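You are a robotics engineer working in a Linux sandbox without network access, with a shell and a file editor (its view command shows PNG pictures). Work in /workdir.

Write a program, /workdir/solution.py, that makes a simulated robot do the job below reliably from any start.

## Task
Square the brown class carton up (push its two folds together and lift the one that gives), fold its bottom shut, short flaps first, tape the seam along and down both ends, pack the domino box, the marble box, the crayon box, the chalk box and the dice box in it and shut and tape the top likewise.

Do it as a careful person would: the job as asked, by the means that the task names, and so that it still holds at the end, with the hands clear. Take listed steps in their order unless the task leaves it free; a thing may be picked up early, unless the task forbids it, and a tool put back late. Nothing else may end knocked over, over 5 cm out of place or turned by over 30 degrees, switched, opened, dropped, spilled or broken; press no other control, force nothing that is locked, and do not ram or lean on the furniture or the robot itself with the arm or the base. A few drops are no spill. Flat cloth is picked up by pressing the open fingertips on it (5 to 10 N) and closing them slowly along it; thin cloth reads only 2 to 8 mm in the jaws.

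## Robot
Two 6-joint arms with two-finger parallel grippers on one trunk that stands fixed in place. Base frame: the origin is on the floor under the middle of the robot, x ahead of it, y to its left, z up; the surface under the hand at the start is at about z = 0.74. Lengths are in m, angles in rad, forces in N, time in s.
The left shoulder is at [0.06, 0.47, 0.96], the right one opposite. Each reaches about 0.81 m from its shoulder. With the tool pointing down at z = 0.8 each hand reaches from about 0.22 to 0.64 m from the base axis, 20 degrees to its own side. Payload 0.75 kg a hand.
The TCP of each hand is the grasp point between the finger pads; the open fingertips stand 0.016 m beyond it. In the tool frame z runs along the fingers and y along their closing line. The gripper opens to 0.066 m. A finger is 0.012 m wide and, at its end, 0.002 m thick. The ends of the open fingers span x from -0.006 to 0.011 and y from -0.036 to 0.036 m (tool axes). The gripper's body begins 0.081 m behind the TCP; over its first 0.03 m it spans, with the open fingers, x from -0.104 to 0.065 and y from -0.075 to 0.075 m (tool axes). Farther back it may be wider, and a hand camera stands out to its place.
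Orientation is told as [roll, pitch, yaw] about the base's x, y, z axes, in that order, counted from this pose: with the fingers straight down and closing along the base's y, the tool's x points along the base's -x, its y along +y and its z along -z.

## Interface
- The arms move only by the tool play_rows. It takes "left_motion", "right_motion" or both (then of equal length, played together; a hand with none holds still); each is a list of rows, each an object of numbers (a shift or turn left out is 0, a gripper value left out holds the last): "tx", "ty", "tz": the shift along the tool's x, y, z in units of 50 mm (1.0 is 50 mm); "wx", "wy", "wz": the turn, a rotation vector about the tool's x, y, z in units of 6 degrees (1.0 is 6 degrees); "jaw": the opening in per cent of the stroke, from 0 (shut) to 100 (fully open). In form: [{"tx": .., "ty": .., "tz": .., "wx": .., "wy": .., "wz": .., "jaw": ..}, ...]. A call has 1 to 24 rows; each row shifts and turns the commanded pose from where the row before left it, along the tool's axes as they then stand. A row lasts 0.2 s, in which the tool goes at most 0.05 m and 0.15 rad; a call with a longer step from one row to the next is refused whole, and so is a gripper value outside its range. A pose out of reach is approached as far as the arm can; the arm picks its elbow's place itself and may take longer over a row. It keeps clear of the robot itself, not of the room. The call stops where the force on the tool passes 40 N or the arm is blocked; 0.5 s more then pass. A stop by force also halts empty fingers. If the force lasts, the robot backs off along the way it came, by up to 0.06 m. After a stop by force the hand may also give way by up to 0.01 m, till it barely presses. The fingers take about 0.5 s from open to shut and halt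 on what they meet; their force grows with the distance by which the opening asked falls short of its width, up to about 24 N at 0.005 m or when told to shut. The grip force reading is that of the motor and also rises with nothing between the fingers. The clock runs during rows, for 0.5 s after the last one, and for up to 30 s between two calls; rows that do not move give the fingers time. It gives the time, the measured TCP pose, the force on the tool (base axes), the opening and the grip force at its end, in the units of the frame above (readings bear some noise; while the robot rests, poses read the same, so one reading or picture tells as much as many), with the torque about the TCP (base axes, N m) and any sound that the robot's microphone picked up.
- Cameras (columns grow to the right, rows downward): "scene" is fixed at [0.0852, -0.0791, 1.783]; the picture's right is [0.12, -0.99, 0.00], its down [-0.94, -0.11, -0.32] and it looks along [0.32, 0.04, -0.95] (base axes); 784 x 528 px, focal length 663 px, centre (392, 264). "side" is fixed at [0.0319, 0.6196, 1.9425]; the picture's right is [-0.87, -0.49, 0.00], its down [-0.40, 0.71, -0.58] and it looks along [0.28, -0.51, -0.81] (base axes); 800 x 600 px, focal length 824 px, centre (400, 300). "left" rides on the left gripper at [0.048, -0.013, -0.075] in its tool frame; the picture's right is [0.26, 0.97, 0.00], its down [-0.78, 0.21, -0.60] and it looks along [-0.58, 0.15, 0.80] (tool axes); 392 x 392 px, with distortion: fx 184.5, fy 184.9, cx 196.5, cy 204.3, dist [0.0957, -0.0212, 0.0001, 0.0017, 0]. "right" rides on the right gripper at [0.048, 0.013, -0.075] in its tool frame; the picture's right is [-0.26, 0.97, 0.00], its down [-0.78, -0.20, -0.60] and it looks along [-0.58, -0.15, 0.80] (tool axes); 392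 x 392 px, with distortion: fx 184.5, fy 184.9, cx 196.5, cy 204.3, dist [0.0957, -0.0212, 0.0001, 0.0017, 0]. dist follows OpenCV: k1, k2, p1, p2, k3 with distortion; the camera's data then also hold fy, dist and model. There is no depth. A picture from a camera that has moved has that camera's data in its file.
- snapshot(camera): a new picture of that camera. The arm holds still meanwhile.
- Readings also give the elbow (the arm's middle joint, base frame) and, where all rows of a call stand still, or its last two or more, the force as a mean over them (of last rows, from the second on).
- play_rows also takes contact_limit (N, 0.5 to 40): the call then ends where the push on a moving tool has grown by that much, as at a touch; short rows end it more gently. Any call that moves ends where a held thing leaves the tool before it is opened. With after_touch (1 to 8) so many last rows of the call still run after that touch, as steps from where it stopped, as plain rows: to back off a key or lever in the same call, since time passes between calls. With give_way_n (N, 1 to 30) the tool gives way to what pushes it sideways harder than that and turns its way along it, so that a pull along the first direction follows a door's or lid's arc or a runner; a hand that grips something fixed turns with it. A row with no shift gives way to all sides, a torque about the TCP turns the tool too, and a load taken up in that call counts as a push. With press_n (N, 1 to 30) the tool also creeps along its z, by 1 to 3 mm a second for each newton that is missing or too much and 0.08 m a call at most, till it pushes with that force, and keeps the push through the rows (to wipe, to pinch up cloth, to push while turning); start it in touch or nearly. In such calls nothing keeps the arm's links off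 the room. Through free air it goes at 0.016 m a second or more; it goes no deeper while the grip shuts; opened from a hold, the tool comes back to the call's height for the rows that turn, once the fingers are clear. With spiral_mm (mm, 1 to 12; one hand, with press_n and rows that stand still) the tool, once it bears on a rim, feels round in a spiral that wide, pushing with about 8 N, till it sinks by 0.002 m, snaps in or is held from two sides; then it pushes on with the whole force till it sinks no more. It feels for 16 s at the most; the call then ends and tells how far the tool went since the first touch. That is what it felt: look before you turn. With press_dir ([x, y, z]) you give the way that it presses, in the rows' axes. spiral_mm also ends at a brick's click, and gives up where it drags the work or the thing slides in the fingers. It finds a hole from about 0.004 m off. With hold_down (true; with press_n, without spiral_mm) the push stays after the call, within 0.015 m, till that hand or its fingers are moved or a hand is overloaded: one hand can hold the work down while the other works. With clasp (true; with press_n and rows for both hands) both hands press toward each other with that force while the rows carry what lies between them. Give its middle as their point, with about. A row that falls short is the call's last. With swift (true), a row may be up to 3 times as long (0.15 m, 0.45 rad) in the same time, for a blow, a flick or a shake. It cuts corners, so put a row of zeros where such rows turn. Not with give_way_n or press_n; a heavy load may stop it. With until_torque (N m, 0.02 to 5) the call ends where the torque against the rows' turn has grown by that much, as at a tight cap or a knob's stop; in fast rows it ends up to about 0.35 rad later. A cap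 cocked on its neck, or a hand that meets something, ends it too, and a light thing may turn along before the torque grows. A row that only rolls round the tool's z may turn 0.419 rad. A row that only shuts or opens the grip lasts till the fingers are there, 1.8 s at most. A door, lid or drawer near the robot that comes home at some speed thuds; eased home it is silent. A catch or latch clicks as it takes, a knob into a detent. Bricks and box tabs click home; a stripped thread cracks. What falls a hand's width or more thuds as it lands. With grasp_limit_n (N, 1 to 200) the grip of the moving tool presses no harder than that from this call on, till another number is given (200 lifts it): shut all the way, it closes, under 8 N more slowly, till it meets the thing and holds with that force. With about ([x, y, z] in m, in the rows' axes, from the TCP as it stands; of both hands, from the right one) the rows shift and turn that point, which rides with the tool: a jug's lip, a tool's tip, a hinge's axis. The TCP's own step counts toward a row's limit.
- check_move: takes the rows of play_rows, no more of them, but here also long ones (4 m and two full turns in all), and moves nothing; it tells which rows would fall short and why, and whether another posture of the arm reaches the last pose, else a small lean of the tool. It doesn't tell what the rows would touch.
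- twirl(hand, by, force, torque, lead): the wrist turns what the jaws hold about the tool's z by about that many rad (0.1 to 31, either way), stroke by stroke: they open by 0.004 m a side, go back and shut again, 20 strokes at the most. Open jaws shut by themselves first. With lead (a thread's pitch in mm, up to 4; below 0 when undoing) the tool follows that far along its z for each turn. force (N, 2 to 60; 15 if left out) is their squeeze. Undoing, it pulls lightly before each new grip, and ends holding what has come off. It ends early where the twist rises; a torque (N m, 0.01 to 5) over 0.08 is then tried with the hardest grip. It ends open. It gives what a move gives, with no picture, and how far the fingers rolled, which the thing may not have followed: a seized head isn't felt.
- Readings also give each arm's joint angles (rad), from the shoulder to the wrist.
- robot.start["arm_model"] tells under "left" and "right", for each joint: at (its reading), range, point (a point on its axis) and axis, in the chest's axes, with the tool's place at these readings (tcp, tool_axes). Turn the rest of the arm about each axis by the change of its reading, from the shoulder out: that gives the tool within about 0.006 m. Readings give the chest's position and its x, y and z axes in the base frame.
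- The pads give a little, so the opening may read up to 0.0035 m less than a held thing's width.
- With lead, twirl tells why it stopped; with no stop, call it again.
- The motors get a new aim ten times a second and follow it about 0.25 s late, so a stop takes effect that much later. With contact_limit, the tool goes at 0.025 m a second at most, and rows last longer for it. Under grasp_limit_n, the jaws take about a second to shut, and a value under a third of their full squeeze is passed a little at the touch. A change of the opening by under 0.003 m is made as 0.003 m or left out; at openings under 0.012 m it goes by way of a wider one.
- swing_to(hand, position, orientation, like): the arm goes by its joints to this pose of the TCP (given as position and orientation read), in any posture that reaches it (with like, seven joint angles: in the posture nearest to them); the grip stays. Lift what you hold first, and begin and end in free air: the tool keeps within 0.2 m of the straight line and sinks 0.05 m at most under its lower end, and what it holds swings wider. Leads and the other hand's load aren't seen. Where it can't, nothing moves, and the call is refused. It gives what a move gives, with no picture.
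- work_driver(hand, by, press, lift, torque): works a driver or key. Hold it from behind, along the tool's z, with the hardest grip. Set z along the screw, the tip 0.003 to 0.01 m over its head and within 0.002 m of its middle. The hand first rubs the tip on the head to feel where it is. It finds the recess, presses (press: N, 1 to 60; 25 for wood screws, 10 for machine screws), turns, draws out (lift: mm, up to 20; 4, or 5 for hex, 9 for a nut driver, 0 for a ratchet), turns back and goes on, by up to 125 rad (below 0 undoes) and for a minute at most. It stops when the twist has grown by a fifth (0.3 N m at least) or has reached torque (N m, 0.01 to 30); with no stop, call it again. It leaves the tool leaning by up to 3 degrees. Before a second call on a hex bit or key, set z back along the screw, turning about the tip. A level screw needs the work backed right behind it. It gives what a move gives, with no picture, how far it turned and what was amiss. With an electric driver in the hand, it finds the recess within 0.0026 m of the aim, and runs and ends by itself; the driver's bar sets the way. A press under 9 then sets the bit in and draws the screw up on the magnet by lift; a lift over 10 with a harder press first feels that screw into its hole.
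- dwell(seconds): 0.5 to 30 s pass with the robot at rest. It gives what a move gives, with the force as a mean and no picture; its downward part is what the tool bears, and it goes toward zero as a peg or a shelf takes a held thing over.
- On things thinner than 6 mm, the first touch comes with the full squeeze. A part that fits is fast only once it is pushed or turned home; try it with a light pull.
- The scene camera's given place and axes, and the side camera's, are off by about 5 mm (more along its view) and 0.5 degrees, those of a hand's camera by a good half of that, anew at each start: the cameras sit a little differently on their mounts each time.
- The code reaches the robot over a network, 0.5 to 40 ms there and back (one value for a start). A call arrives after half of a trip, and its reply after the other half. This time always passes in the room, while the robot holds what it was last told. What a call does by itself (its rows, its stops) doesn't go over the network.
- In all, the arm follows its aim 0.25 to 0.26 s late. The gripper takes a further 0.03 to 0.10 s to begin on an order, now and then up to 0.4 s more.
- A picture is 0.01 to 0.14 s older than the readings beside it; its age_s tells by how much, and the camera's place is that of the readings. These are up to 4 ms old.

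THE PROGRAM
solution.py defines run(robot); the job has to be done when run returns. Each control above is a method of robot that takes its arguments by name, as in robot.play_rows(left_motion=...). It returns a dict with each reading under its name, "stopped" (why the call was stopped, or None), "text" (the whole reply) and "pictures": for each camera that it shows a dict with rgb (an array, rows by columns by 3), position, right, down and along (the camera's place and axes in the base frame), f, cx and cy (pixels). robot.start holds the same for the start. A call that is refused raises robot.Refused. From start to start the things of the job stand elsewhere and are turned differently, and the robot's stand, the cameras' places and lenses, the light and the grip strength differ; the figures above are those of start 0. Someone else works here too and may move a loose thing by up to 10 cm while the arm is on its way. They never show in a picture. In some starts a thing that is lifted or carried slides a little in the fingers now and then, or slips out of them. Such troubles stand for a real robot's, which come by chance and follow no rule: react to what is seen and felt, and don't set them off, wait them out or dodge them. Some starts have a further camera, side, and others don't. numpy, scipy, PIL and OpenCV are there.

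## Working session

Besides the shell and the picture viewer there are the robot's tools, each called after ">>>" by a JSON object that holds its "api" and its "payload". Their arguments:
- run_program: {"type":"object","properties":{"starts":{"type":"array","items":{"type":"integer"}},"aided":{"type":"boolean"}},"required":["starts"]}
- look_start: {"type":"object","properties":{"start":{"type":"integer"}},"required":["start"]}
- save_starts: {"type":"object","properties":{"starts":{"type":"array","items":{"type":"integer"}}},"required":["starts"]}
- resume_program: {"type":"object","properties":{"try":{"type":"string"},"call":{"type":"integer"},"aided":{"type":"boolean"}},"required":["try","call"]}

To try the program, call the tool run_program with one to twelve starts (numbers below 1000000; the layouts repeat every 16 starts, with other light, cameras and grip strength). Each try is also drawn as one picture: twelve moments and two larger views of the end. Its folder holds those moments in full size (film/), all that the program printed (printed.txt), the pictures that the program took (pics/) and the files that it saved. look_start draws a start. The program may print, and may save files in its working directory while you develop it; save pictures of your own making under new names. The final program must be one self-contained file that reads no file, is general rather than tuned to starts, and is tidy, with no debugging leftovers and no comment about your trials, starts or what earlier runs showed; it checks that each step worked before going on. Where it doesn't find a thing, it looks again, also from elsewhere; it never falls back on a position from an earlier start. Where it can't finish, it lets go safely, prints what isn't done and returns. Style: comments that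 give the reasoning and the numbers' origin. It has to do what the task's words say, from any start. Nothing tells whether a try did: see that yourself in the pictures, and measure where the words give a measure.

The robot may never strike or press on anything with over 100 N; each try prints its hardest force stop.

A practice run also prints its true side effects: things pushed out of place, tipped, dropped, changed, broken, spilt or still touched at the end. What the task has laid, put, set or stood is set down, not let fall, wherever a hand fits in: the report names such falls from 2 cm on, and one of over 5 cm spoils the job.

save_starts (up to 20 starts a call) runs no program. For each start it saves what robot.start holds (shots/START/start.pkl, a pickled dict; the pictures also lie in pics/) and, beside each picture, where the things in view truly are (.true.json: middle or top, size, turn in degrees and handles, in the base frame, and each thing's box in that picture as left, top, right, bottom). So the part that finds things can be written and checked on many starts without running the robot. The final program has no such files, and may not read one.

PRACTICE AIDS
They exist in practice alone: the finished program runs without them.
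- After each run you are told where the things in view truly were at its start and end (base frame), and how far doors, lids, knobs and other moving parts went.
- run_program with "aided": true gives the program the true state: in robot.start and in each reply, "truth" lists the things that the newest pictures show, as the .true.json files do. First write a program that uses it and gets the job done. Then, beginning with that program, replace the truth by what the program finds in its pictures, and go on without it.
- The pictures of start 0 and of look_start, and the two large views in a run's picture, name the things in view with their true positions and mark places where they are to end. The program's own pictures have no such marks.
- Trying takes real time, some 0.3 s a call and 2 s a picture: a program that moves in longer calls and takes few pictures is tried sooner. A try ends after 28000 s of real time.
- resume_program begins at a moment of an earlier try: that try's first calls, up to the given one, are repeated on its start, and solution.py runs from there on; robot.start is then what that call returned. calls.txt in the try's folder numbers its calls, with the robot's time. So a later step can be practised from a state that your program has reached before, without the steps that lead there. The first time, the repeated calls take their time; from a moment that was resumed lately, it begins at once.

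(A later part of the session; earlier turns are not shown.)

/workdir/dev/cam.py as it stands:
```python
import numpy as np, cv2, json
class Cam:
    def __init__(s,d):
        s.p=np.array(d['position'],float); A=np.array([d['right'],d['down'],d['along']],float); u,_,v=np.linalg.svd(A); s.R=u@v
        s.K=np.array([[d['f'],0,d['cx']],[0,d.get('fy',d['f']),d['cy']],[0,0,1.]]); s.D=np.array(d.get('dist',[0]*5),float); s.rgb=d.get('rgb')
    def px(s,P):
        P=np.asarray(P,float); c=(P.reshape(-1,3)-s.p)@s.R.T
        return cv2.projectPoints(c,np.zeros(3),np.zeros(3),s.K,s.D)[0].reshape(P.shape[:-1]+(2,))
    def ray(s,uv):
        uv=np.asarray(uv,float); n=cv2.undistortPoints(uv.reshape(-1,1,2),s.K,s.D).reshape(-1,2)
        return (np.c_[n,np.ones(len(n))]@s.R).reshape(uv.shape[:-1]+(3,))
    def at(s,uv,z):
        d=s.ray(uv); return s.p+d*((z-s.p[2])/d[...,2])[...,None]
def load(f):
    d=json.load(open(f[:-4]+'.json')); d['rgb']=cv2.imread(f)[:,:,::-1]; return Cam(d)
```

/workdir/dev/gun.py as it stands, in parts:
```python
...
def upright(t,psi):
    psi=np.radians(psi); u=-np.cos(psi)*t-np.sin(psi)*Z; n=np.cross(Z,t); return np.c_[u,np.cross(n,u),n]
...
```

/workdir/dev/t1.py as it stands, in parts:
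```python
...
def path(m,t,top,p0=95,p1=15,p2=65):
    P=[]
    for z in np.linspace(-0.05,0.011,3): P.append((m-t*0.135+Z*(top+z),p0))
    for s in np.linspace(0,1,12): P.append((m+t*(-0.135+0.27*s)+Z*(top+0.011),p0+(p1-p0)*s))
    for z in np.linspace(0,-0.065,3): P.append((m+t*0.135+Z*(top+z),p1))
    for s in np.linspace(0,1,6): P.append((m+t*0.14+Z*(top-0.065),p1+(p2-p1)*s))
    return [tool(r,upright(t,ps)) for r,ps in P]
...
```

View /workdir/v/m.png

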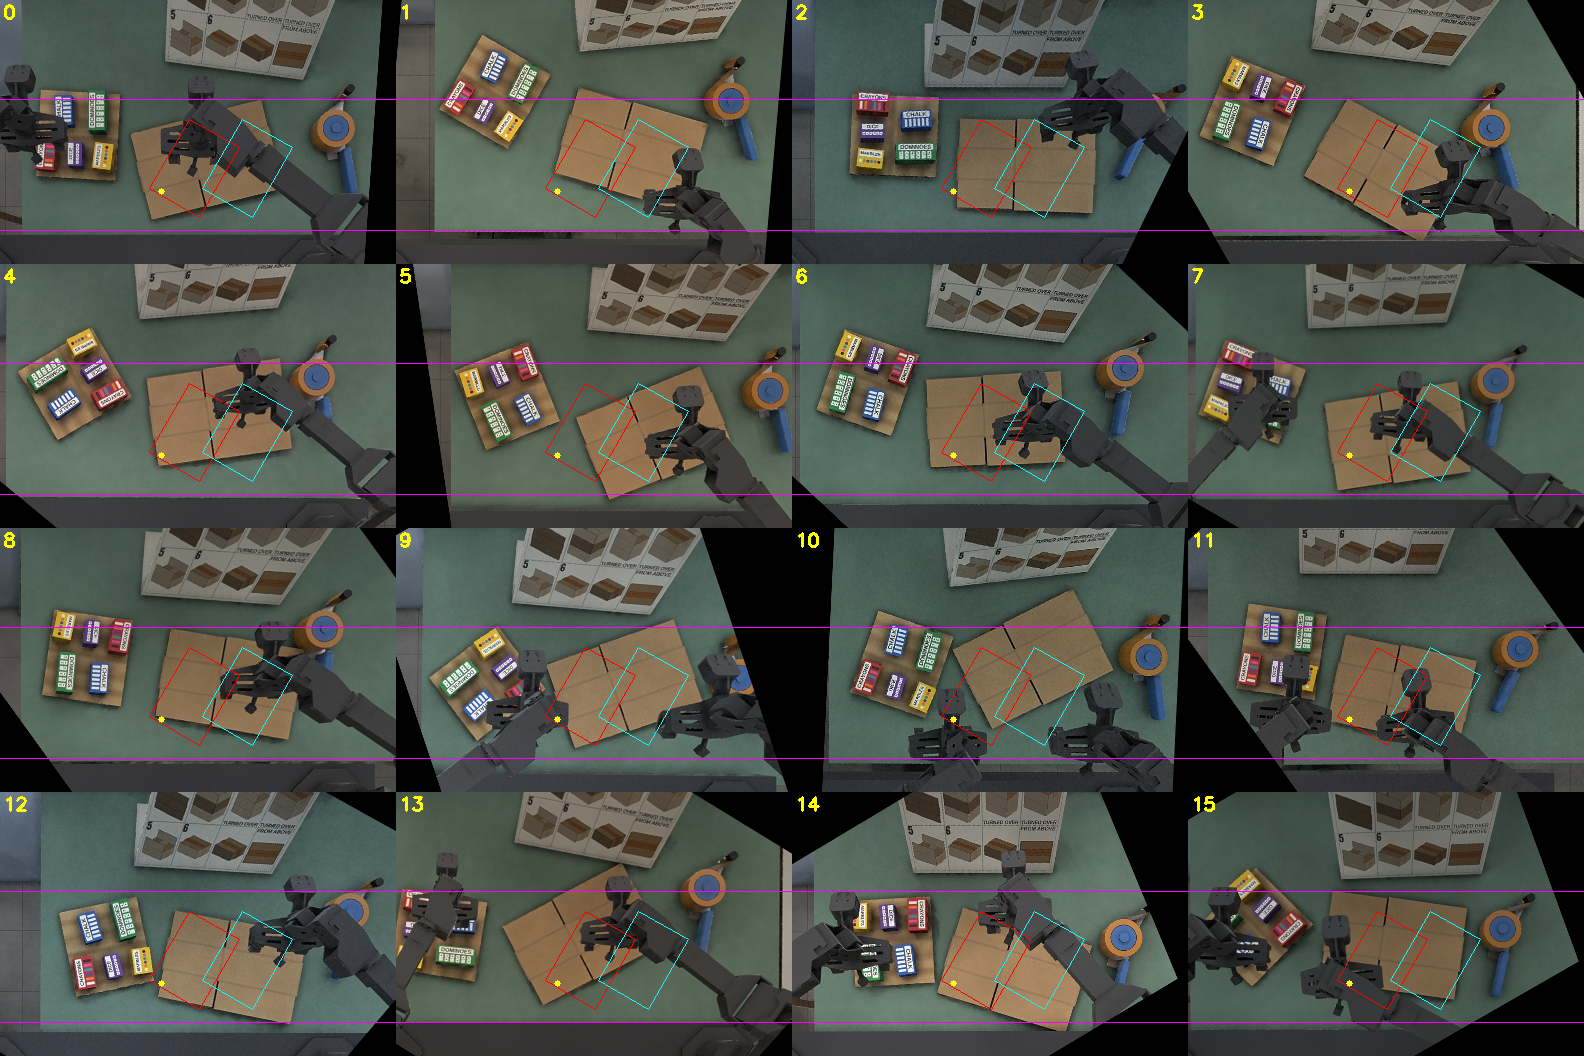

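```bash
mkdir -p /workdir/src; cd /workdir; cat > src/10_arms.py <<'E'
# ---------------------------------------------------------------- geometry
# Lengths are in m and angles in degrees, except for joints (rad). A pose is (TCP, tool axes as columns).
X, Y, Z = np.eye(3)
HANDS = ('left', 'right')
TABLE = 0.74
TIP = 0.016          # the fingertips stand this far beyond the TCP
STROKE = 0.066       # the widest opening


class Snag(Exception):
    """A step cannot be planned or did not go as planned."""


def sin(deg):
    return np.sin(np.radians(deg))


def cos(deg):
    return np.cos(np.radians(deg))


def unit(v):
    return np.asarray(v, float) / np.linalg.norm(v)


def way(deg):
    """The level direction at this bearing from the base's x."""
    return np.array([cos(deg), sin(deg), 0.0])


def bearing(v):
    return np.degrees(np.arctan2(v[1], v[0]))


def level(v):
    return np.array([v[0], v[1], 0.0])


def near_angle(deg, ref, period=360):
    return ref + (deg - ref + period / 2) % period - period / 2


def turn(axis, deg):
    k = np.cross(np.eye(3), unit(axis))
    return np.eye(3) + sin(deg) * k + (1 - cos(deg)) * k @ k


def lean(toward, deg):
    """The tool's z when the hand's body leans this way from upright."""
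    return -Z * cos(deg) - unit(toward) * sin(deg)


def frame(z, x):
    """Tool axes with this z, and x (the hand camera's side) as near to the given way as can be."""
    z = unit(z)
    x = unit(x - z * (z @ x))
    return np.column_stack([x, np.cross(z, x), z])


def tip_at(point, axes, side=0.0):
    """The pose that puts a fingertip, `side` from the middle along the tool's y, at this point."""
    return point - axes[:, 2] * TIP - axes[:, 1] * side, axes


def shifted(pose, by):
    return pose[0] + by, pose[1]


def backed(pose, by):
    return shifted(pose, -by * pose[1][:, 2])


def between(a, b, part):
    twist = Rotation.from_matrix(a[1].T @ b[1]).as_rotvec()
    return a[0] + (b[0] - a[0]) * part, a[1] @ Rotation.from_rotvec(twist * part).as_matrix()


def rows_needed(a, b, step):
    """A row turns by 4 rad for each metre of its step, and stays under the robot's limit of 0.15 rad."""
    angle = np.arccos(np.clip((np.trace(a[1].T @ b[1]) - 1) / 2, -1, 1))
    return int(max(1, np.ceil(np.linalg.norm(b[0] - a[0]) / step), np.ceil(angle / np.clip(4 * step, 0.05, 0.14))))


# ---------------------------------------------------------------- the arm's kinematics
# Link lengths and joint ranges as robot.start["arm_model"] gives them; the third of the seven joints is fixed.
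SHOULDER = {'left': np.array([0.06, 0.47, 0.96]), 'right': np.array([0.06, -0.47, 0.96])}
MIRROR = {'left': -1.0, 'right': 1.0}
ELBOW = np.array([0.06, 0.0, 0.3])
UPPER_ARM, FOREARM, WRIST_TO_TCP = np.linalg.norm(ELBOW), 0.3, 0.2
ELBOW_SET = np.arctan2(ELBOW[0], ELBOW[2])
JOINT_LOW = np.array([-3.054, -1.815, 0.035, -3.054, -1.8326, -3.054])
JOINT_HIGH = np.array([3.054, 1.2217, 3.1067, 3.054, 2.199, 3.054])
TOOL_IN_WRIST = np.array([[0, 0, 1.0], [0, 1, 0], [-1, 0, 0]])
TOOL_DOWN = np.diag([-1.0, 1, -1])


def spin(axis, rad):
    c, s, i, j = np.cos(rad), np.sin(rad), (axis + 1) % 3, (axis + 2) % 3
    m = np.eye(3)
    m[i, i], m[i, j], m[j, i], m[j, j] = c, -s, s, c
    return m


def forward(hand, q):
    s = MIRROR[hand]
    upper = spin(2, s * q[0]) @ spin(1, q[1])
    fore = upper @ spin(1, q[2] - np.pi / 2)
    axes = fore @ spin(0, s * q[3]) @ spin(1, q[4]) @ spin(0, s * q[5]) @ TOOL_IN_WRIST
    return SHOULDER[hand] + upper @ ELBOW + fore[:, 0] * FOREARM + axes[:, 2] * WRIST_TO_TCP, axes


def inverse(hand, pose, near=None):
    """The joints for a pose, whatever their ranges, or None. Without `near` the wrist is not flipped over."""
    s, d = MIRROR[hand], pose[0] - pose[1][:, 2] * WRIST_TO_TCP - SHOULDER[hand]
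    far = np.linalg.norm(d)
    if not 0.05 < far < UPPER_ARM + FOREARM - 0.001:
        return None
    yaw = np.arctan2(d[1], d[0])
    pitch = np.arctan2(np.hypot(d[0], d[1]), d[2]) - ELBOW_SET - np.arccos(
        (UPPER_ARM ** 2 + far ** 2 - FOREARM ** 2) / (2 * UPPER_ARM * far))
    bend = np.pi + ELBOW_SET - np.arccos((UPPER_ARM ** 2 + FOREARM ** 2 - far ** 2) / (2 * UPPER_ARM * FOREARM))
    m = (spin(2, yaw) @ spin(1, pitch + bend - np.pi / 2)).T @ pose[1] @ TOOL_IN_WRIST.T
    both = [np.array([s * yaw, pitch, bend, s * np.arctan2(k * m[1, 0], -k * m[2, 0]),
                      k * np.arccos(np.clip(m[0, 0], -1, 1)), s * np.arctan2(k * m[0, 1], k * m[0, 2])]) for k in (1, -1)]
    if near is None:
        return both[0]
    return min((near_angle(q, near, 2 * np.pi) for q in both), key=lambda q: np.abs(q - near).sum())


def reach(hand, poses):
    """The room (m) that is left to the arm along these poses: to full stretch, to being folded up against its
    own shoulder and to the joints' ends (0.1 rad counts as 0.01 m). Below zero, it cannot do them."""
    room, q = 1.0, None
    for pose in poses:
        far = np.linalg.norm(pose[0] - pose[1][:, 2] * WRIST_TO_TCP - SHOULDER[hand])
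        room = min(room, 0.602 - far, far - 0.19)
        q = inverse(hand, pose, q)
        if q is not None:
            room = min(room, 0.1 * min((q - JOINT_LOW).min(), (JOINT_HIGH - q).min(), abs(q[4]) - 0.1))
    return room


def hand_points(pose, opening):
    """Points on the hull of the gripper: fingers, rail, both cameras and wrist housing (sizes from its data sheet)."""
    w, rail = opening / 2, 0.052 + 0.35 * opening
    half = [(0.003, w, TIP), (0.0, w + 0.016, -0.025), (0.015, w + 0.03, -0.065), (-0.015, w + 0.03, -0.065),
            (0.025, rail, -0.083), (-0.025, rail, -0.083), (0.025, rail, -0.11), (-0.025, rail, -0.11),
            (0.062, 0.02, -0.072), (0.062, 0.02, -0.11), (-0.06, 0.022, -0.085), (-0.104, 0.022, -0.088),
            (-0.104, 0.022, -0.125), (0.03, 0.03, -0.16), (-0.03, 0.03, -0.16), (0.03, 0.03, -0.22), (-0.03, 0.03, -0.22)]
    return pose[0] + np.vstack([half, np.multiply(half, (1, -1, 1))]) @ pose[1].T


class Arms:
    """Moves the two arms. The joints are soft, so each hand has an aim (where the tool is to be) and a bias
    (how far beyond the aim the motors are sent), which grows with what the readings show to be missing."""

    def __init__(self, robot):
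        self.robot, self.reply, self.sounds = robot, robot.start, []
        self.sent, self.aim, self.bias = {}, {}, {}
        self.jaw = {hand: 100 for hand in HANDS}
        for hand in HANDS:
            self.sent[hand] = self.pose(hand)
            self.yield_up(hand)

    def pose(self, hand):
        axes = Rotation.from_euler('xyz', self.reply[hand + '_orientation']).as_matrix() @ TOOL_DOWN
        return np.array(self.reply[hand + '_position']), axes

    def joints(self, hand):
        return np.array(self.reply[hand + '_joint angles'])[[0, 1, 3, 4, 5, 6]]

    def force(self, hand):
        return np.array(self.reply[hand + '_contact_force'])

    def width(self, hand):
        return self.reply[hand + '_grip_width']

    def missing(self, hand):
        return self.aim[hand][0] - self.pose(hand)[0]

    def call(self, name, **arguments):
        reply = getattr(self.robot, name)(**arguments)
        if 'left_position' in reply:
            self.reply = reply
        for line in reply['text'].splitlines():
            if line.startswith('heard:'):
                self.sounds += [word.strip() for word in line[len('heard:'):].split(',')]
        return reply

    def wait(self, seconds):
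        self.call('dwell', seconds=seconds)

    def yield_up(self, hand):
        """Aim at where the tool is: the next move takes the load off it."""
        self.aim[hand], self.bias[hand] = self.pose(hand), (np.zeros(3), np.eye(3))

    def command(self, hand, pose):
        """The pose with the bias on it, or with as much of the bias as the arm can reach."""
        shift, twist = self.bias[hand]
        full = pose[0] + shift, twist @ pose[1]
        for part in (1, 0.75, 0.5, 0.25, 0):
            wanted = between(pose, full, part)
            if inverse(hand, wanted) is not None:
                return wanted
        raise Snag(f'the {hand} arm does not reach {pose[0].round(2)}')

    def follow(self, paths, jaws=None, step=0.03, **options):
        """Take each hand through its poses (the same number for both), in straight lines of `step` a row."""
        rows, last = {hand: [] for hand in paths}, dict(self.sent)
        for poses in zip(*paths.values()):
            goals = {hand: self.command(hand, pose) for hand, pose in zip(paths, poses)}
            count = max(rows_needed(last[hand], goal, step) for hand, goal in goals.items())
            for hand, goal in goals.items():
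                rows[hand] += [between(last[hand], goal, (i + 1) / count) for i in range(count)]
                last[hand] = goal
        for first in range(0, len(next(iter(rows.values()))), 24):
            self.play({hand: rows[hand][first:first + 24] for hand in paths}, jaws or {}, options)
        for hand in paths:
            self.aim[hand] = paths[hand][-1]

    def play(self, rows, jaws, options):
        motions, ends = {}, {}
        for hand, poses in rows.items():
            motion = motions[hand + '_motion'] = []
            for (p0, r0), (p1, r1) in zip([self.sent[hand]] + poses, poses):
                twist = Rotation.from_matrix(r0.T @ r1).as_rotvec(degrees=True) / 6
                motion.append(dict(zip(('tx', 'ty', 'tz', 'wx', 'wy', 'wz'), map(float, [*r0.T @ (p1 - p0) / 0.05, *twist]))))
            if hand in jaws:
                motion[0]['jaw'] = self.jaw[hand] = float(jaws[hand])
            ends[hand] = poses[-1]
        reply = self.call('play_rows', **motions, **options)
        self.sent.update(ends)
        short = [hand for hand in rows if hand + ' hand out of reach' in reply['text']]
        if reply['stopped'] or short:
            # The robot then counts on from where the tool is; after a stop by force it does so for both hands.
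            for hand in HANDS if 'force' in (reply['stopped'] or '') else short or rows:
                self.sent[hand] = self.pose(hand)
                self.yield_up(hand)
            raise Snag(reply['stopped'] or f'the {short[0]} arm fell short of its pose')

    def go(self, hand, pose, jaw=None, **options):
        self.follow({hand: [pose]}, None if jaw is None else {hand: jaw}, **options)

    def shift(self, hand, by, **options):
        self.go(hand, shifted(self.aim[hand], by), **options)

    def grip(self, jaws):
        self.follow({hand: [self.aim[hand]] for hand in jaws}, jaws)

    def let_go(self, jaws):
        """Take the load off first, or the hands would spring away as the fingers open."""
        for hand in jaws:
            self.yield_up(hand)
        self.follow({hand: [self.aim[hand]] for hand in jaws}, step=0.01)
        self.grip(jaws)

    def correct(self, hand, free=None, gain=0.8, limit=0.045):
        """Add what is missing to the bias, but not along `free`, the way in which the hand bears on something."""
        shift, twist = self.bias[hand]
        error = self.missing(hand)
        if free is not None:
            error = error - free * (free @ error)
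        shift = shift + gain * error
        off = Rotation.from_matrix(self.aim[hand][1] @ self.pose(hand)[1].T).as_rotvec()
        twist = (Rotation.from_rotvec(gain * off) * Rotation.from_matrix(twist)).as_rotvec()
        self.bias[hand] = (shift * min(1, limit / (np.linalg.norm(shift) + 1e-9)),
                           Rotation.from_rotvec(twist * min(1, 0.12 / (np.linalg.norm(twist) + 1e-9))).as_matrix())
        return np.linalg.norm(error)

    def settle(self, *hands, tolerance=0.003, rounds=4, free=None, limit=0.045):
        """Creep onto the aim. Returns how far the worse hand still is from it."""
        for done in range(rounds + 1):
            before = dict(self.bias)
            error = max([self.correct(hand, free, limit=limit) for hand in hands])
            if error < tolerance or done == rounds:
                self.bias = before
                return error
            self.follow({hand: [self.aim[hand]] for hand in hands}, step=0.01)

    def track(self, poses_at, values, pieces=1, step=0.012, free=None, limit=0.045):
        """Follow {hand: pose} = poses_at(value) through the values under load, correcting after each piece."""
        for piece in np.array_split(np.asarray(values, float), pieces):
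            poses = [poses_at(value) for value in piece]
            self.follow({hand: [p[hand] for p in poses] for hand in poses[0]}, step=step)
            for hand in poses[0]:
                self.correct(hand, free, limit=limit)

    def press(self, hand, newtons, limit=0.055):
        """Send the hand on downward until it reads this force; a stretched arm gives about 2 mm a newton."""
        for _ in range(7):
            lack = newtons - self.force(hand)[2]
            shift, twist = self.bias[hand]
            if lack < 1 or shift[2] <= -limit:
                return
            self.bias[hand] = shift - Z * min(0.0018 * lack, 0.012), twist
            self.go(hand, self.aim[hand], step=0.006)

    def travel(self, goals, jaws=None, step=0.045):
        """Through free air, joint by joint (which keeps to the joints' ranges), never below the straight line."""
        paths = {}
        for hand, goal in goals.items():
            self.bias[hand] = np.zeros(3), np.eye(3)
            start, end = inverse(hand, self.sent[hand], self.joints(hand)), inverse(hand, goal)
            if end is None:
                raise Snag(f'the {hand} arm does not reach {goal[0].round(2)}')
            paths[hand] = (self.joints(hand) if start is None else start), end
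        count = int(np.ceil(max(np.abs(b - a).max() for a, b in paths.values()) / 0.11)) + 1
        for hand, (start, end) in paths.items():
            paths[hand] = []
            for part in np.arange(1, count + 1) / count:
                pose = forward(hand, start + (end - start) * part)
                raised = shifted(pose, Z * max(0, between(self.sent[hand], goals[hand], part)[0][2] - pose[0][2]))
                paths[hand].append(raised if reach(hand, [raised]) > 0 else pose)
        self.follow(paths, jaws, step)
E
cat > src/00_head.py <<'E'
"""Square up a carton, shut and tape its bottom, pack five boxes in it, and shut and tape its top."""
import itertools
from dataclasses import dataclass, field, replace

import cv2
import numpy as np
from scipy.optimize import least_squares
from scipy.spatial.transform import Rotation

E
cat src/00_head.py src/10_arms.py > dev/core.py; python - <<'E'
import sys; sys.path.insert(0,'dev')
import core as c, kin, pickle, numpy as np, cv2
from cam import load
for h in c.HANDS:
    q=np.array([0.5,0.2,1.4,0.4,1.3,-0.7]); p=c.forward(h,q); print(np.abs(p[0]-kin.fk(h,q)[0]).max(),np.abs(c.inverse(h,p)-q).max())
print(np.abs(c.turn(c.Z,30)-kin.Rz(np.radians(30))).max())
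ims=[]
for f,st,h in (('runs/048_start0/pics/542_side.png','runs/048_start0/state/463.pkl','right'),('runs/048_start0/pics/541_scene.png','runs/048_start0/state/463.pkl','right'),('runs/045_start0/pics/455_side.png','runs/045_start0/state/382.pkl','left'),('runs/046_start0/pics/502_scene.png','runs/046_start0/state/428.pkl','left')):
    import glob,os
    if not os.path.exists(st): st=sorted(glob.glob(os.path.dirname(st)+'/*'))[-1]
    r=pickle.load(open(st,'rb'))['r']; cam=load(f); pose=np.array(r[h+'_position']),c.Rotation.from_euler('xyz',r[h+'_orientation']).as_matrix()@c.TOOL_DOWN
    uv=cam.px(c.hand_points(pose,r[h+'_grip_width'])); m=uv.mean(0).astype(int); k=390/220
    M=np.array([[k,0,195-k*m[0]],[0,k,195-k*m[1]]]); im=cv2.warpAffine((255*(cam.rgb[:,:,::-1]/255)**0.6).astype(np.uint8),M,(390,390),flags=cv2.INTER_CUBIC)
    for i,p in enumerate(uv): cv2.circle(im,tuple((M@[*p,1]).astype(int).tolist()),2,[(0,0,255),(0,255,0),(255,255,0),(255,0,255),(0,255,255)][np.searchsorted([4,8,10,13],i%17,'right')],-1)
    ims.append(im)
cv2.imwrite('v/m.png',np.hstack(ims))
E
```

```text
0.0 2.220446049250313e-16
0.0 2.220446049250313e-16
0.0
```

View /workdir/v/m.png

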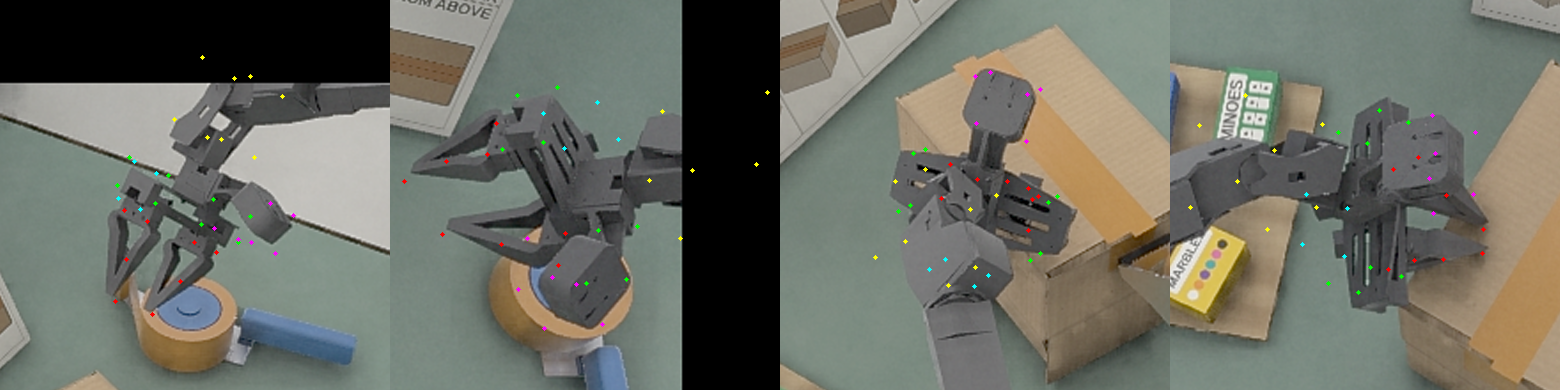

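```bash
cd /workdir; ls; ls src dev; cat src/00_head.py; cat src/10_arms.py
```

```text
dev
pics
runs
shots
solution.py
src
start0
v
dev:
__pycache__
bot.py
cam.py
core.py
dry.py
gun.py
kin.py
mont.py
pk.py
st.py
t1.py
t2.py
t3.py
t4.py
vs.py

src:
00_head.py
10_arms.py
"""Square up a carton, shut and tape its bottom, pack five boxes in it, and shut and tape its top."""
import itertools
from dataclasses import dataclass, field, replace

import cv2
import numpy as np
from scipy.optimize import least_squares
from scipy.spatial.transform import Rotation

# ---------------------------------------------------------------- geometry
# Lengths are in m and angles in degrees, except for joints (rad). A pose is (TCP, tool axes as columns).
X, Y, Z = np.eye(3)
HANDS = ('left', 'right')
TABLE = 0.74
TIP = 0.016          # the fingertips stand this far beyond the TCP
STROKE = 0.066       # the widest opening


class Snag(Exception):
    """A step cannot be planned or did not go as planned."""


def sin(deg):
    return np.sin(np.radians(deg))


def cos(deg):
    return np.cos(np.radians(deg))


def unit(v):
    return np.asarray(v, float) / np.linalg.norm(v)


def way(deg):
    """The level direction at this bearing from the base's x."""
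    return np.array([cos(deg), sin(deg), 0.0])


def bearing(v):
    return np.degrees(np.arctan2(v[1], v[0]))


def level(v):
    return np.array([v[0], v[1], 0.0])


def near_angle(deg, ref, period=360):
    return ref + (deg - ref + period / 2) % period - period / 2


def turn(axis, deg):
    k = np.cross(np.eye(3), unit(axis))
    return np.eye(3) + sin(deg) * k + (1 - cos(deg)) * k @ k


def lean(toward, deg):
    """The tool's z when the hand's body leans this way from upright."""
    return -Z * cos(deg) - unit(toward) * sin(deg)


def frame(z, x):
    """Tool axes with this z, and x (the hand camera's side) as near to the given way as can be."""
    z = unit(z)
    x = unit(x - z * (z @ x))
    return np.column_stack([x, np.cross(z, x), z])


def tip_at(point, axes, side=0.0):
    """The pose that puts a fingertip, `side` from the middle along the tool's y, at this point."""
    return point - axes[:, 2] * TIP - axes[:, 1] * side, axes


def shifted(pose, by):
    return pose[0] + by, pose[1]


def backed(pose, by):
    return shifted(pose, -by * pose[1][:, 2])


def between(a, b, part):
    twist = Rotation.from_matrix(a[1].T @ b[1]).as_rotvec()
    return a[0] + (b[0] - a[0]) * part, a[1] @ Rotation.from_rotvec(twist * part).as_matrix()


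def rows_needed(a, b, step):
    """A row turns by 4 rad for each metre of its step, and stays under the robot's limit of 0.15 rad."""
    angle = np.arccos(np.clip((np.trace(a[1].T @ b[1]) - 1) / 2, -1, 1))
    return int(max(1, np.ceil(np.linalg.norm(b[0] - a[0]) / step), np.ceil(angle / np.clip(4 * step, 0.05, 0.14))))


# ---------------------------------------------------------------- the arm's kinematics
# Link lengths and joint ranges as robot.start["arm_model"] gives them; the third of the seven joints is fixed.
SHOULDER = {'left': np.array([0.06, 0.47, 0.96]), 'right': np.array([0.06, -0.47, 0.96])}
MIRROR = {'left': -1.0, 'right': 1.0}
ELBOW = np.array([0.06, 0.0, 0.3])
UPPER_ARM, FOREARM, WRIST_TO_TCP = np.linalg.norm(ELBOW), 0.3, 0.2
ELBOW_SET = np.arctan2(ELBOW[0], ELBOW[2])
JOINT_LOW = np.array([-3.054, -1.815, 0.035, -3.054, -1.8326, -3.054])
JOINT_HIGH = np.array([3.054, 1.2217, 3.1067, 3.054, 2.199, 3.054])
TOOL_IN_WRIST = np.array([[0, 0, 1.0], [0, 1, 0], [-1, 0, 0]])
TOOL_DOWN = np.diag([-1.0, 1, -1])


def spin(axis, rad):
    c, s, i, j = np.cos(rad), np.sin(rad), (axis + 1) % 3, (axis + 2) % 3
    m = np.eye(3)
    m[i, i], m[i, j], m[j, i], m[j, j] = c, -s, s, c
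    return m


def forward(hand, q):
    s = MIRROR[hand]
    upper = spin(2, s * q[0]) @ spin(1, q[1])
    fore = upper @ spin(1, q[2] - np.pi / 2)
    axes = fore @ spin(0, s * q[3]) @ spin(1, q[4]) @ spin(0, s * q[5]) @ TOOL_IN_WRIST
    return SHOULDER[hand] + upper @ ELBOW + fore[:, 0] * FOREARM + axes[:, 2] * WRIST_TO_TCP, axes


def inverse(hand, pose, near=None):
    """The joints for a pose, whatever their ranges, or None. Without `near` the wrist is not flipped over."""
    s, d = MIRROR[hand], pose[0] - pose[1][:, 2] * WRIST_TO_TCP - SHOULDER[hand]
    far = np.linalg.norm(d)
    if not 0.05 < far < UPPER_ARM + FOREARM - 0.001:
        return None
    yaw = np.arctan2(d[1], d[0])
    pitch = np.arctan2(np.hypot(d[0], d[1]), d[2]) - ELBOW_SET - np.arccos(
        (UPPER_ARM ** 2 + far ** 2 - FOREARM ** 2) / (2 * UPPER_ARM * far))
    bend = np.pi + ELBOW_SET - np.arccos((UPPER_ARM ** 2 + FOREARM ** 2 - far ** 2) / (2 * UPPER_ARM * FOREARM))
    m = (spin(2, yaw) @ spin(1, pitch + bend - np.pi / 2)).T @ pose[1] @ TOOL_IN_WRIST.T
    both = [np.array([s * yaw, pitch, bend, s * np.arctan2(k * m[1, 0], -k * m[2, 0]),
                      k * np.arccos(np.clip(m[0, 0], -1, 1)), s * np.arctan2(k * m[0, 1], k * m[0, 2])]) for k in (1, -1)]
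    if near is None:
        return both[0]
    return min((near_angle(q, near, 2 * np.pi) for q in both), key=lambda q: np.abs(q - near).sum())


def reach(hand, poses):
    """The room (m) that is left to the arm along these poses: to full stretch, to being folded up against its
    own shoulder and to the joints' ends (0.1 rad counts as 0.01 m). Below zero, it cannot do them."""
    room, q = 1.0, None
    for pose in poses:
        far = np.linalg.norm(pose[0] - pose[1][:, 2] * WRIST_TO_TCP - SHOULDER[hand])
        room = min(room, 0.602 - far, far - 0.19)
        q = inverse(hand, pose, q)
        if q is not None:
            room = min(room, 0.1 * min((q - JOINT_LOW).min(), (JOINT_HIGH - q).min(), abs(q[4]) - 0.1))
    return room


def hand_points(pose, opening):
    """Points on the hull of the gripper: fingers, rail, both cameras and wrist housing (sizes from its data sheet)."""
    w, rail = opening / 2, 0.052 + 0.35 * opening
    half = [(0.003, w, TIP), (0.0, w + 0.016, -0.025), (0.015, w + 0.03, -0.065), (-0.015, w + 0.03, -0.065),
            (0.025, rail, -0.083), (-0.025, rail, -0.083), (0.025, rail, -0.11), (-0.025, rail, -0.11),
            (0.062, 0.02, -0.072), (0.062, 0.02, -0.11), (-0.06, 0.022, -0.085), (-0.104, 0.022, -0.088),
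            (-0.104, 0.022, -0.125), (0.03, 0.03, -0.16), (-0.03, 0.03, -0.16), (0.03, 0.03, -0.22), (-0.03, 0.03, -0.22)]
    return pose[0] + np.vstack([half, np.multiply(half, (1, -1, 1))]) @ pose[1].T


class Arms:
    """Moves the two arms. The joints are soft, so each hand has an aim (where the tool is to be) and a bias
    (how far beyond the aim the motors are sent), which grows with what the readings show to be missing."""

    def __init__(self, robot):
        self.robot, self.reply, self.sounds = robot, robot.start, []
        self.sent, self.aim, self.bias = {}, {}, {}
        self.jaw = {hand: 100 for hand in HANDS}
        for hand in HANDS:
            self.sent[hand] = self.pose(hand)
            self.yield_up(hand)

    def pose(self, hand):
        axes = Rotation.from_euler('xyz', self.reply[hand + '_orientation']).as_matrix() @ TOOL_DOWN
        return np.array(self.reply[hand + '_position']), axes

    def joints(self, hand):
        return np.array(self.reply[hand + '_joint angles'])[[0, 1, 3, 4, 5, 6]]

    def force(self, hand):
        return np.array(self.reply[hand + '_contact_force'])

    def width(self, hand):
        return self.reply[hand + '_grip_width']

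    def missing(self, hand):
        return self.aim[hand][0] - self.pose(hand)[0]

    def call(self, name, **arguments):
        reply = getattr(self.robot, name)(**arguments)
        if 'left_position' in reply:
            self.reply = reply
        for line in reply['text'].splitlines():
            if line.startswith('heard:'):
                self.sounds += [word.strip() for word in line[len('heard:'):].split(',')]
        return reply

    def wait(self, seconds):
        self.call('dwell', seconds=seconds)

    def yield_up(self, hand):
        """Aim at where the tool is: the next move takes the load off it."""
        self.aim[hand], self.bias[hand] = self.pose(hand), (np.zeros(3), np.eye(3))

    def command(self, hand, pose):
        """The pose with the bias on it, or with as much of the bias as the arm can reach."""
        shift, twist = self.bias[hand]
        full = pose[0] + shift, twist @ pose[1]
        for part in (1, 0.75, 0.5, 0.25, 0):
            wanted = between(pose, full, part)
            if inverse(hand, wanted) is not None:
                return wanted
        raise Snag(f'the {hand} arm does not reach {pose[0].round(2)}')

    def follow(self, paths, jaws=None, step=0.03, **options):
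        """Take each hand through its poses (the same number for both), in straight lines of `step` a row."""
        rows, last = {hand: [] for hand in paths}, dict(self.sent)
        for poses in zip(*paths.values()):
            goals = {hand: self.command(hand, pose) for hand, pose in zip(paths, poses)}
            count = max(rows_needed(last[hand], goal, step) for hand, goal in goals.items())
            for hand, goal in goals.items():
                rows[hand] += [between(last[hand], goal, (i + 1) / count) for i in range(count)]
                last[hand] = goal
        for first in range(0, len(next(iter(rows.values()))), 24):
            self.play({hand: rows[hand][first:first + 24] for hand in paths}, jaws or {}, options)
        for hand in paths:
            self.aim[hand] = paths[hand][-1]

    def play(self, rows, jaws, options):
        motions, ends = {}, {}
        for hand, poses in rows.items():
            motion = motions[hand + '_motion'] = []
            for (p0, r0), (p1, r1) in zip([self.sent[hand]] + poses, poses):
                twist = Rotation.from_matrix(r0.T @ r1).as_rotvec(degrees=True) / 6
                motion.append(dict(zip(('tx', 'ty', 'tz', 'wx', 'wy', 'wz'), map(float, [*r0.T @ (p1 - p0) / 0.05, *twist]))))
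            if hand in jaws:
                motion[0]['jaw'] = self.jaw[hand] = float(jaws[hand])
            ends[hand] = poses[-1]
        reply = self.call('play_rows', **motions, **options)
        self.sent.update(ends)
        short = [hand for hand in rows if hand + ' hand out of reach' in reply['text']]
        if reply['stopped'] or short:
            # The robot then counts on from where the tool is; after a stop by force it does so for both hands.
            for hand in HANDS if 'force' in (reply['stopped'] or '') else short or rows:
                self.sent[hand] = self.pose(hand)
                self.yield_up(hand)
            raise Snag(reply['stopped'] or f'the {short[0]} arm fell short of its pose')

    def go(self, hand, pose, jaw=None, **options):
        self.follow({hand: [pose]}, None if jaw is None else {hand: jaw}, **options)

    def shift(self, hand, by, **options):
        self.go(hand, shifted(self.aim[hand], by), **options)

    def grip(self, jaws):
        self.follow({hand: [self.aim[hand]] for hand in jaws}, jaws)

    def let_go(self, jaws):
        """Take the load off first, or the hands would spring away as the fingers open."""
        for hand in jaws:
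            self.yield_up(hand)
        self.follow({hand: [self.aim[hand]] for hand in jaws}, step=0.01)
        self.grip(jaws)

    def correct(self, hand, free=None, gain=0.8, limit=0.045):
        """Add what is missing to the bias, but not along `free`, the way in which the hand bears on something."""
        shift, twist = self.bias[hand]
        error = self.missing(hand)
        if free is not None:
            error = error - free * (free @ error)
        shift = shift + gain * error
        off = Rotation.from_matrix(self.aim[hand][1] @ self.pose(hand)[1].T).as_rotvec()
        twist = (Rotation.from_rotvec(gain * off) * Rotation.from_matrix(twist)).as_rotvec()
        self.bias[hand] = (shift * min(1, limit / (np.linalg.norm(shift) + 1e-9)),
                           Rotation.from_rotvec(twist * min(1, 0.12 / (np.linalg.norm(twist) + 1e-9))).as_matrix())
        return np.linalg.norm(error)

    def settle(self, *hands, tolerance=0.003, rounds=4, free=None, limit=0.045):
        """Creep onto the aim. Returns how far the worse hand still is from it."""
        for done in range(rounds + 1):
            before = dict(self.bias)
            error = max([self.correct(hand, free, limit=limit) for hand in hands])
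            if error < tolerance or done == rounds:
                self.bias = before
                return error
            self.follow({hand: [self.aim[hand]] for hand in hands}, step=0.01)

    def track(self, poses_at, values, pieces=1, step=0.012, free=None, limit=0.045):
        """Follow {hand: pose} = poses_at(value) through the values under load, correcting after each piece."""
        for piece in np.array_split(np.asarray(values, float), pieces):
            poses = [poses_at(value) for value in piece]
            self.follow({hand: [p[hand] for p in poses] for hand in poses[0]}, step=step)
            for hand in poses[0]:
                self.correct(hand, free, limit=limit)

    def press(self, hand, newtons, limit=0.055):
        """Send the hand on downward until it reads this force; a stretched arm gives about 2 mm a newton."""
        for _ in range(7):
            lack = newtons - self.force(hand)[2]
            shift, twist = self.bias[hand]
            if lack < 1 or shift[2] <= -limit:
                return
            self.bias[hand] = shift - Z * min(0.0018 * lack, 0.012), twist
            self.go(hand, self.aim[hand], step=0.006)

    def travel(self, goals, jaws=None, step=0.045):
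        """Through free air, joint by joint (which keeps to the joints' ranges), never below the straight line."""
        paths = {}
        for hand, goal in goals.items():
            self.bias[hand] = np.zeros(3), np.eye(3)
            start, end = inverse(hand, self.sent[hand], self.joints(hand)), inverse(hand, goal)
            if end is None:
                raise Snag(f'the {hand} arm does not reach {goal[0].round(2)}')
            paths[hand] = (self.joints(hand) if start is None else start), end
        count = int(np.ceil(max(np.abs(b - a).max() for a, b in paths.values()) / 0.11)) + 1
        for hand, (start, end) in paths.items():
            paths[hand] = []
            for part in np.arange(1, count + 1) / count:
                pose = forward(hand, start + (end - start) * part)
                raised = shifted(pose, Z * max(0, between(self.sent[hand], goals[hand], part)[0][2] - pose[0][2]))
                paths[hand].append(raised if reach(hand, [raised]) > 0 else pose)
        self.follow(paths, jaws, step)
```

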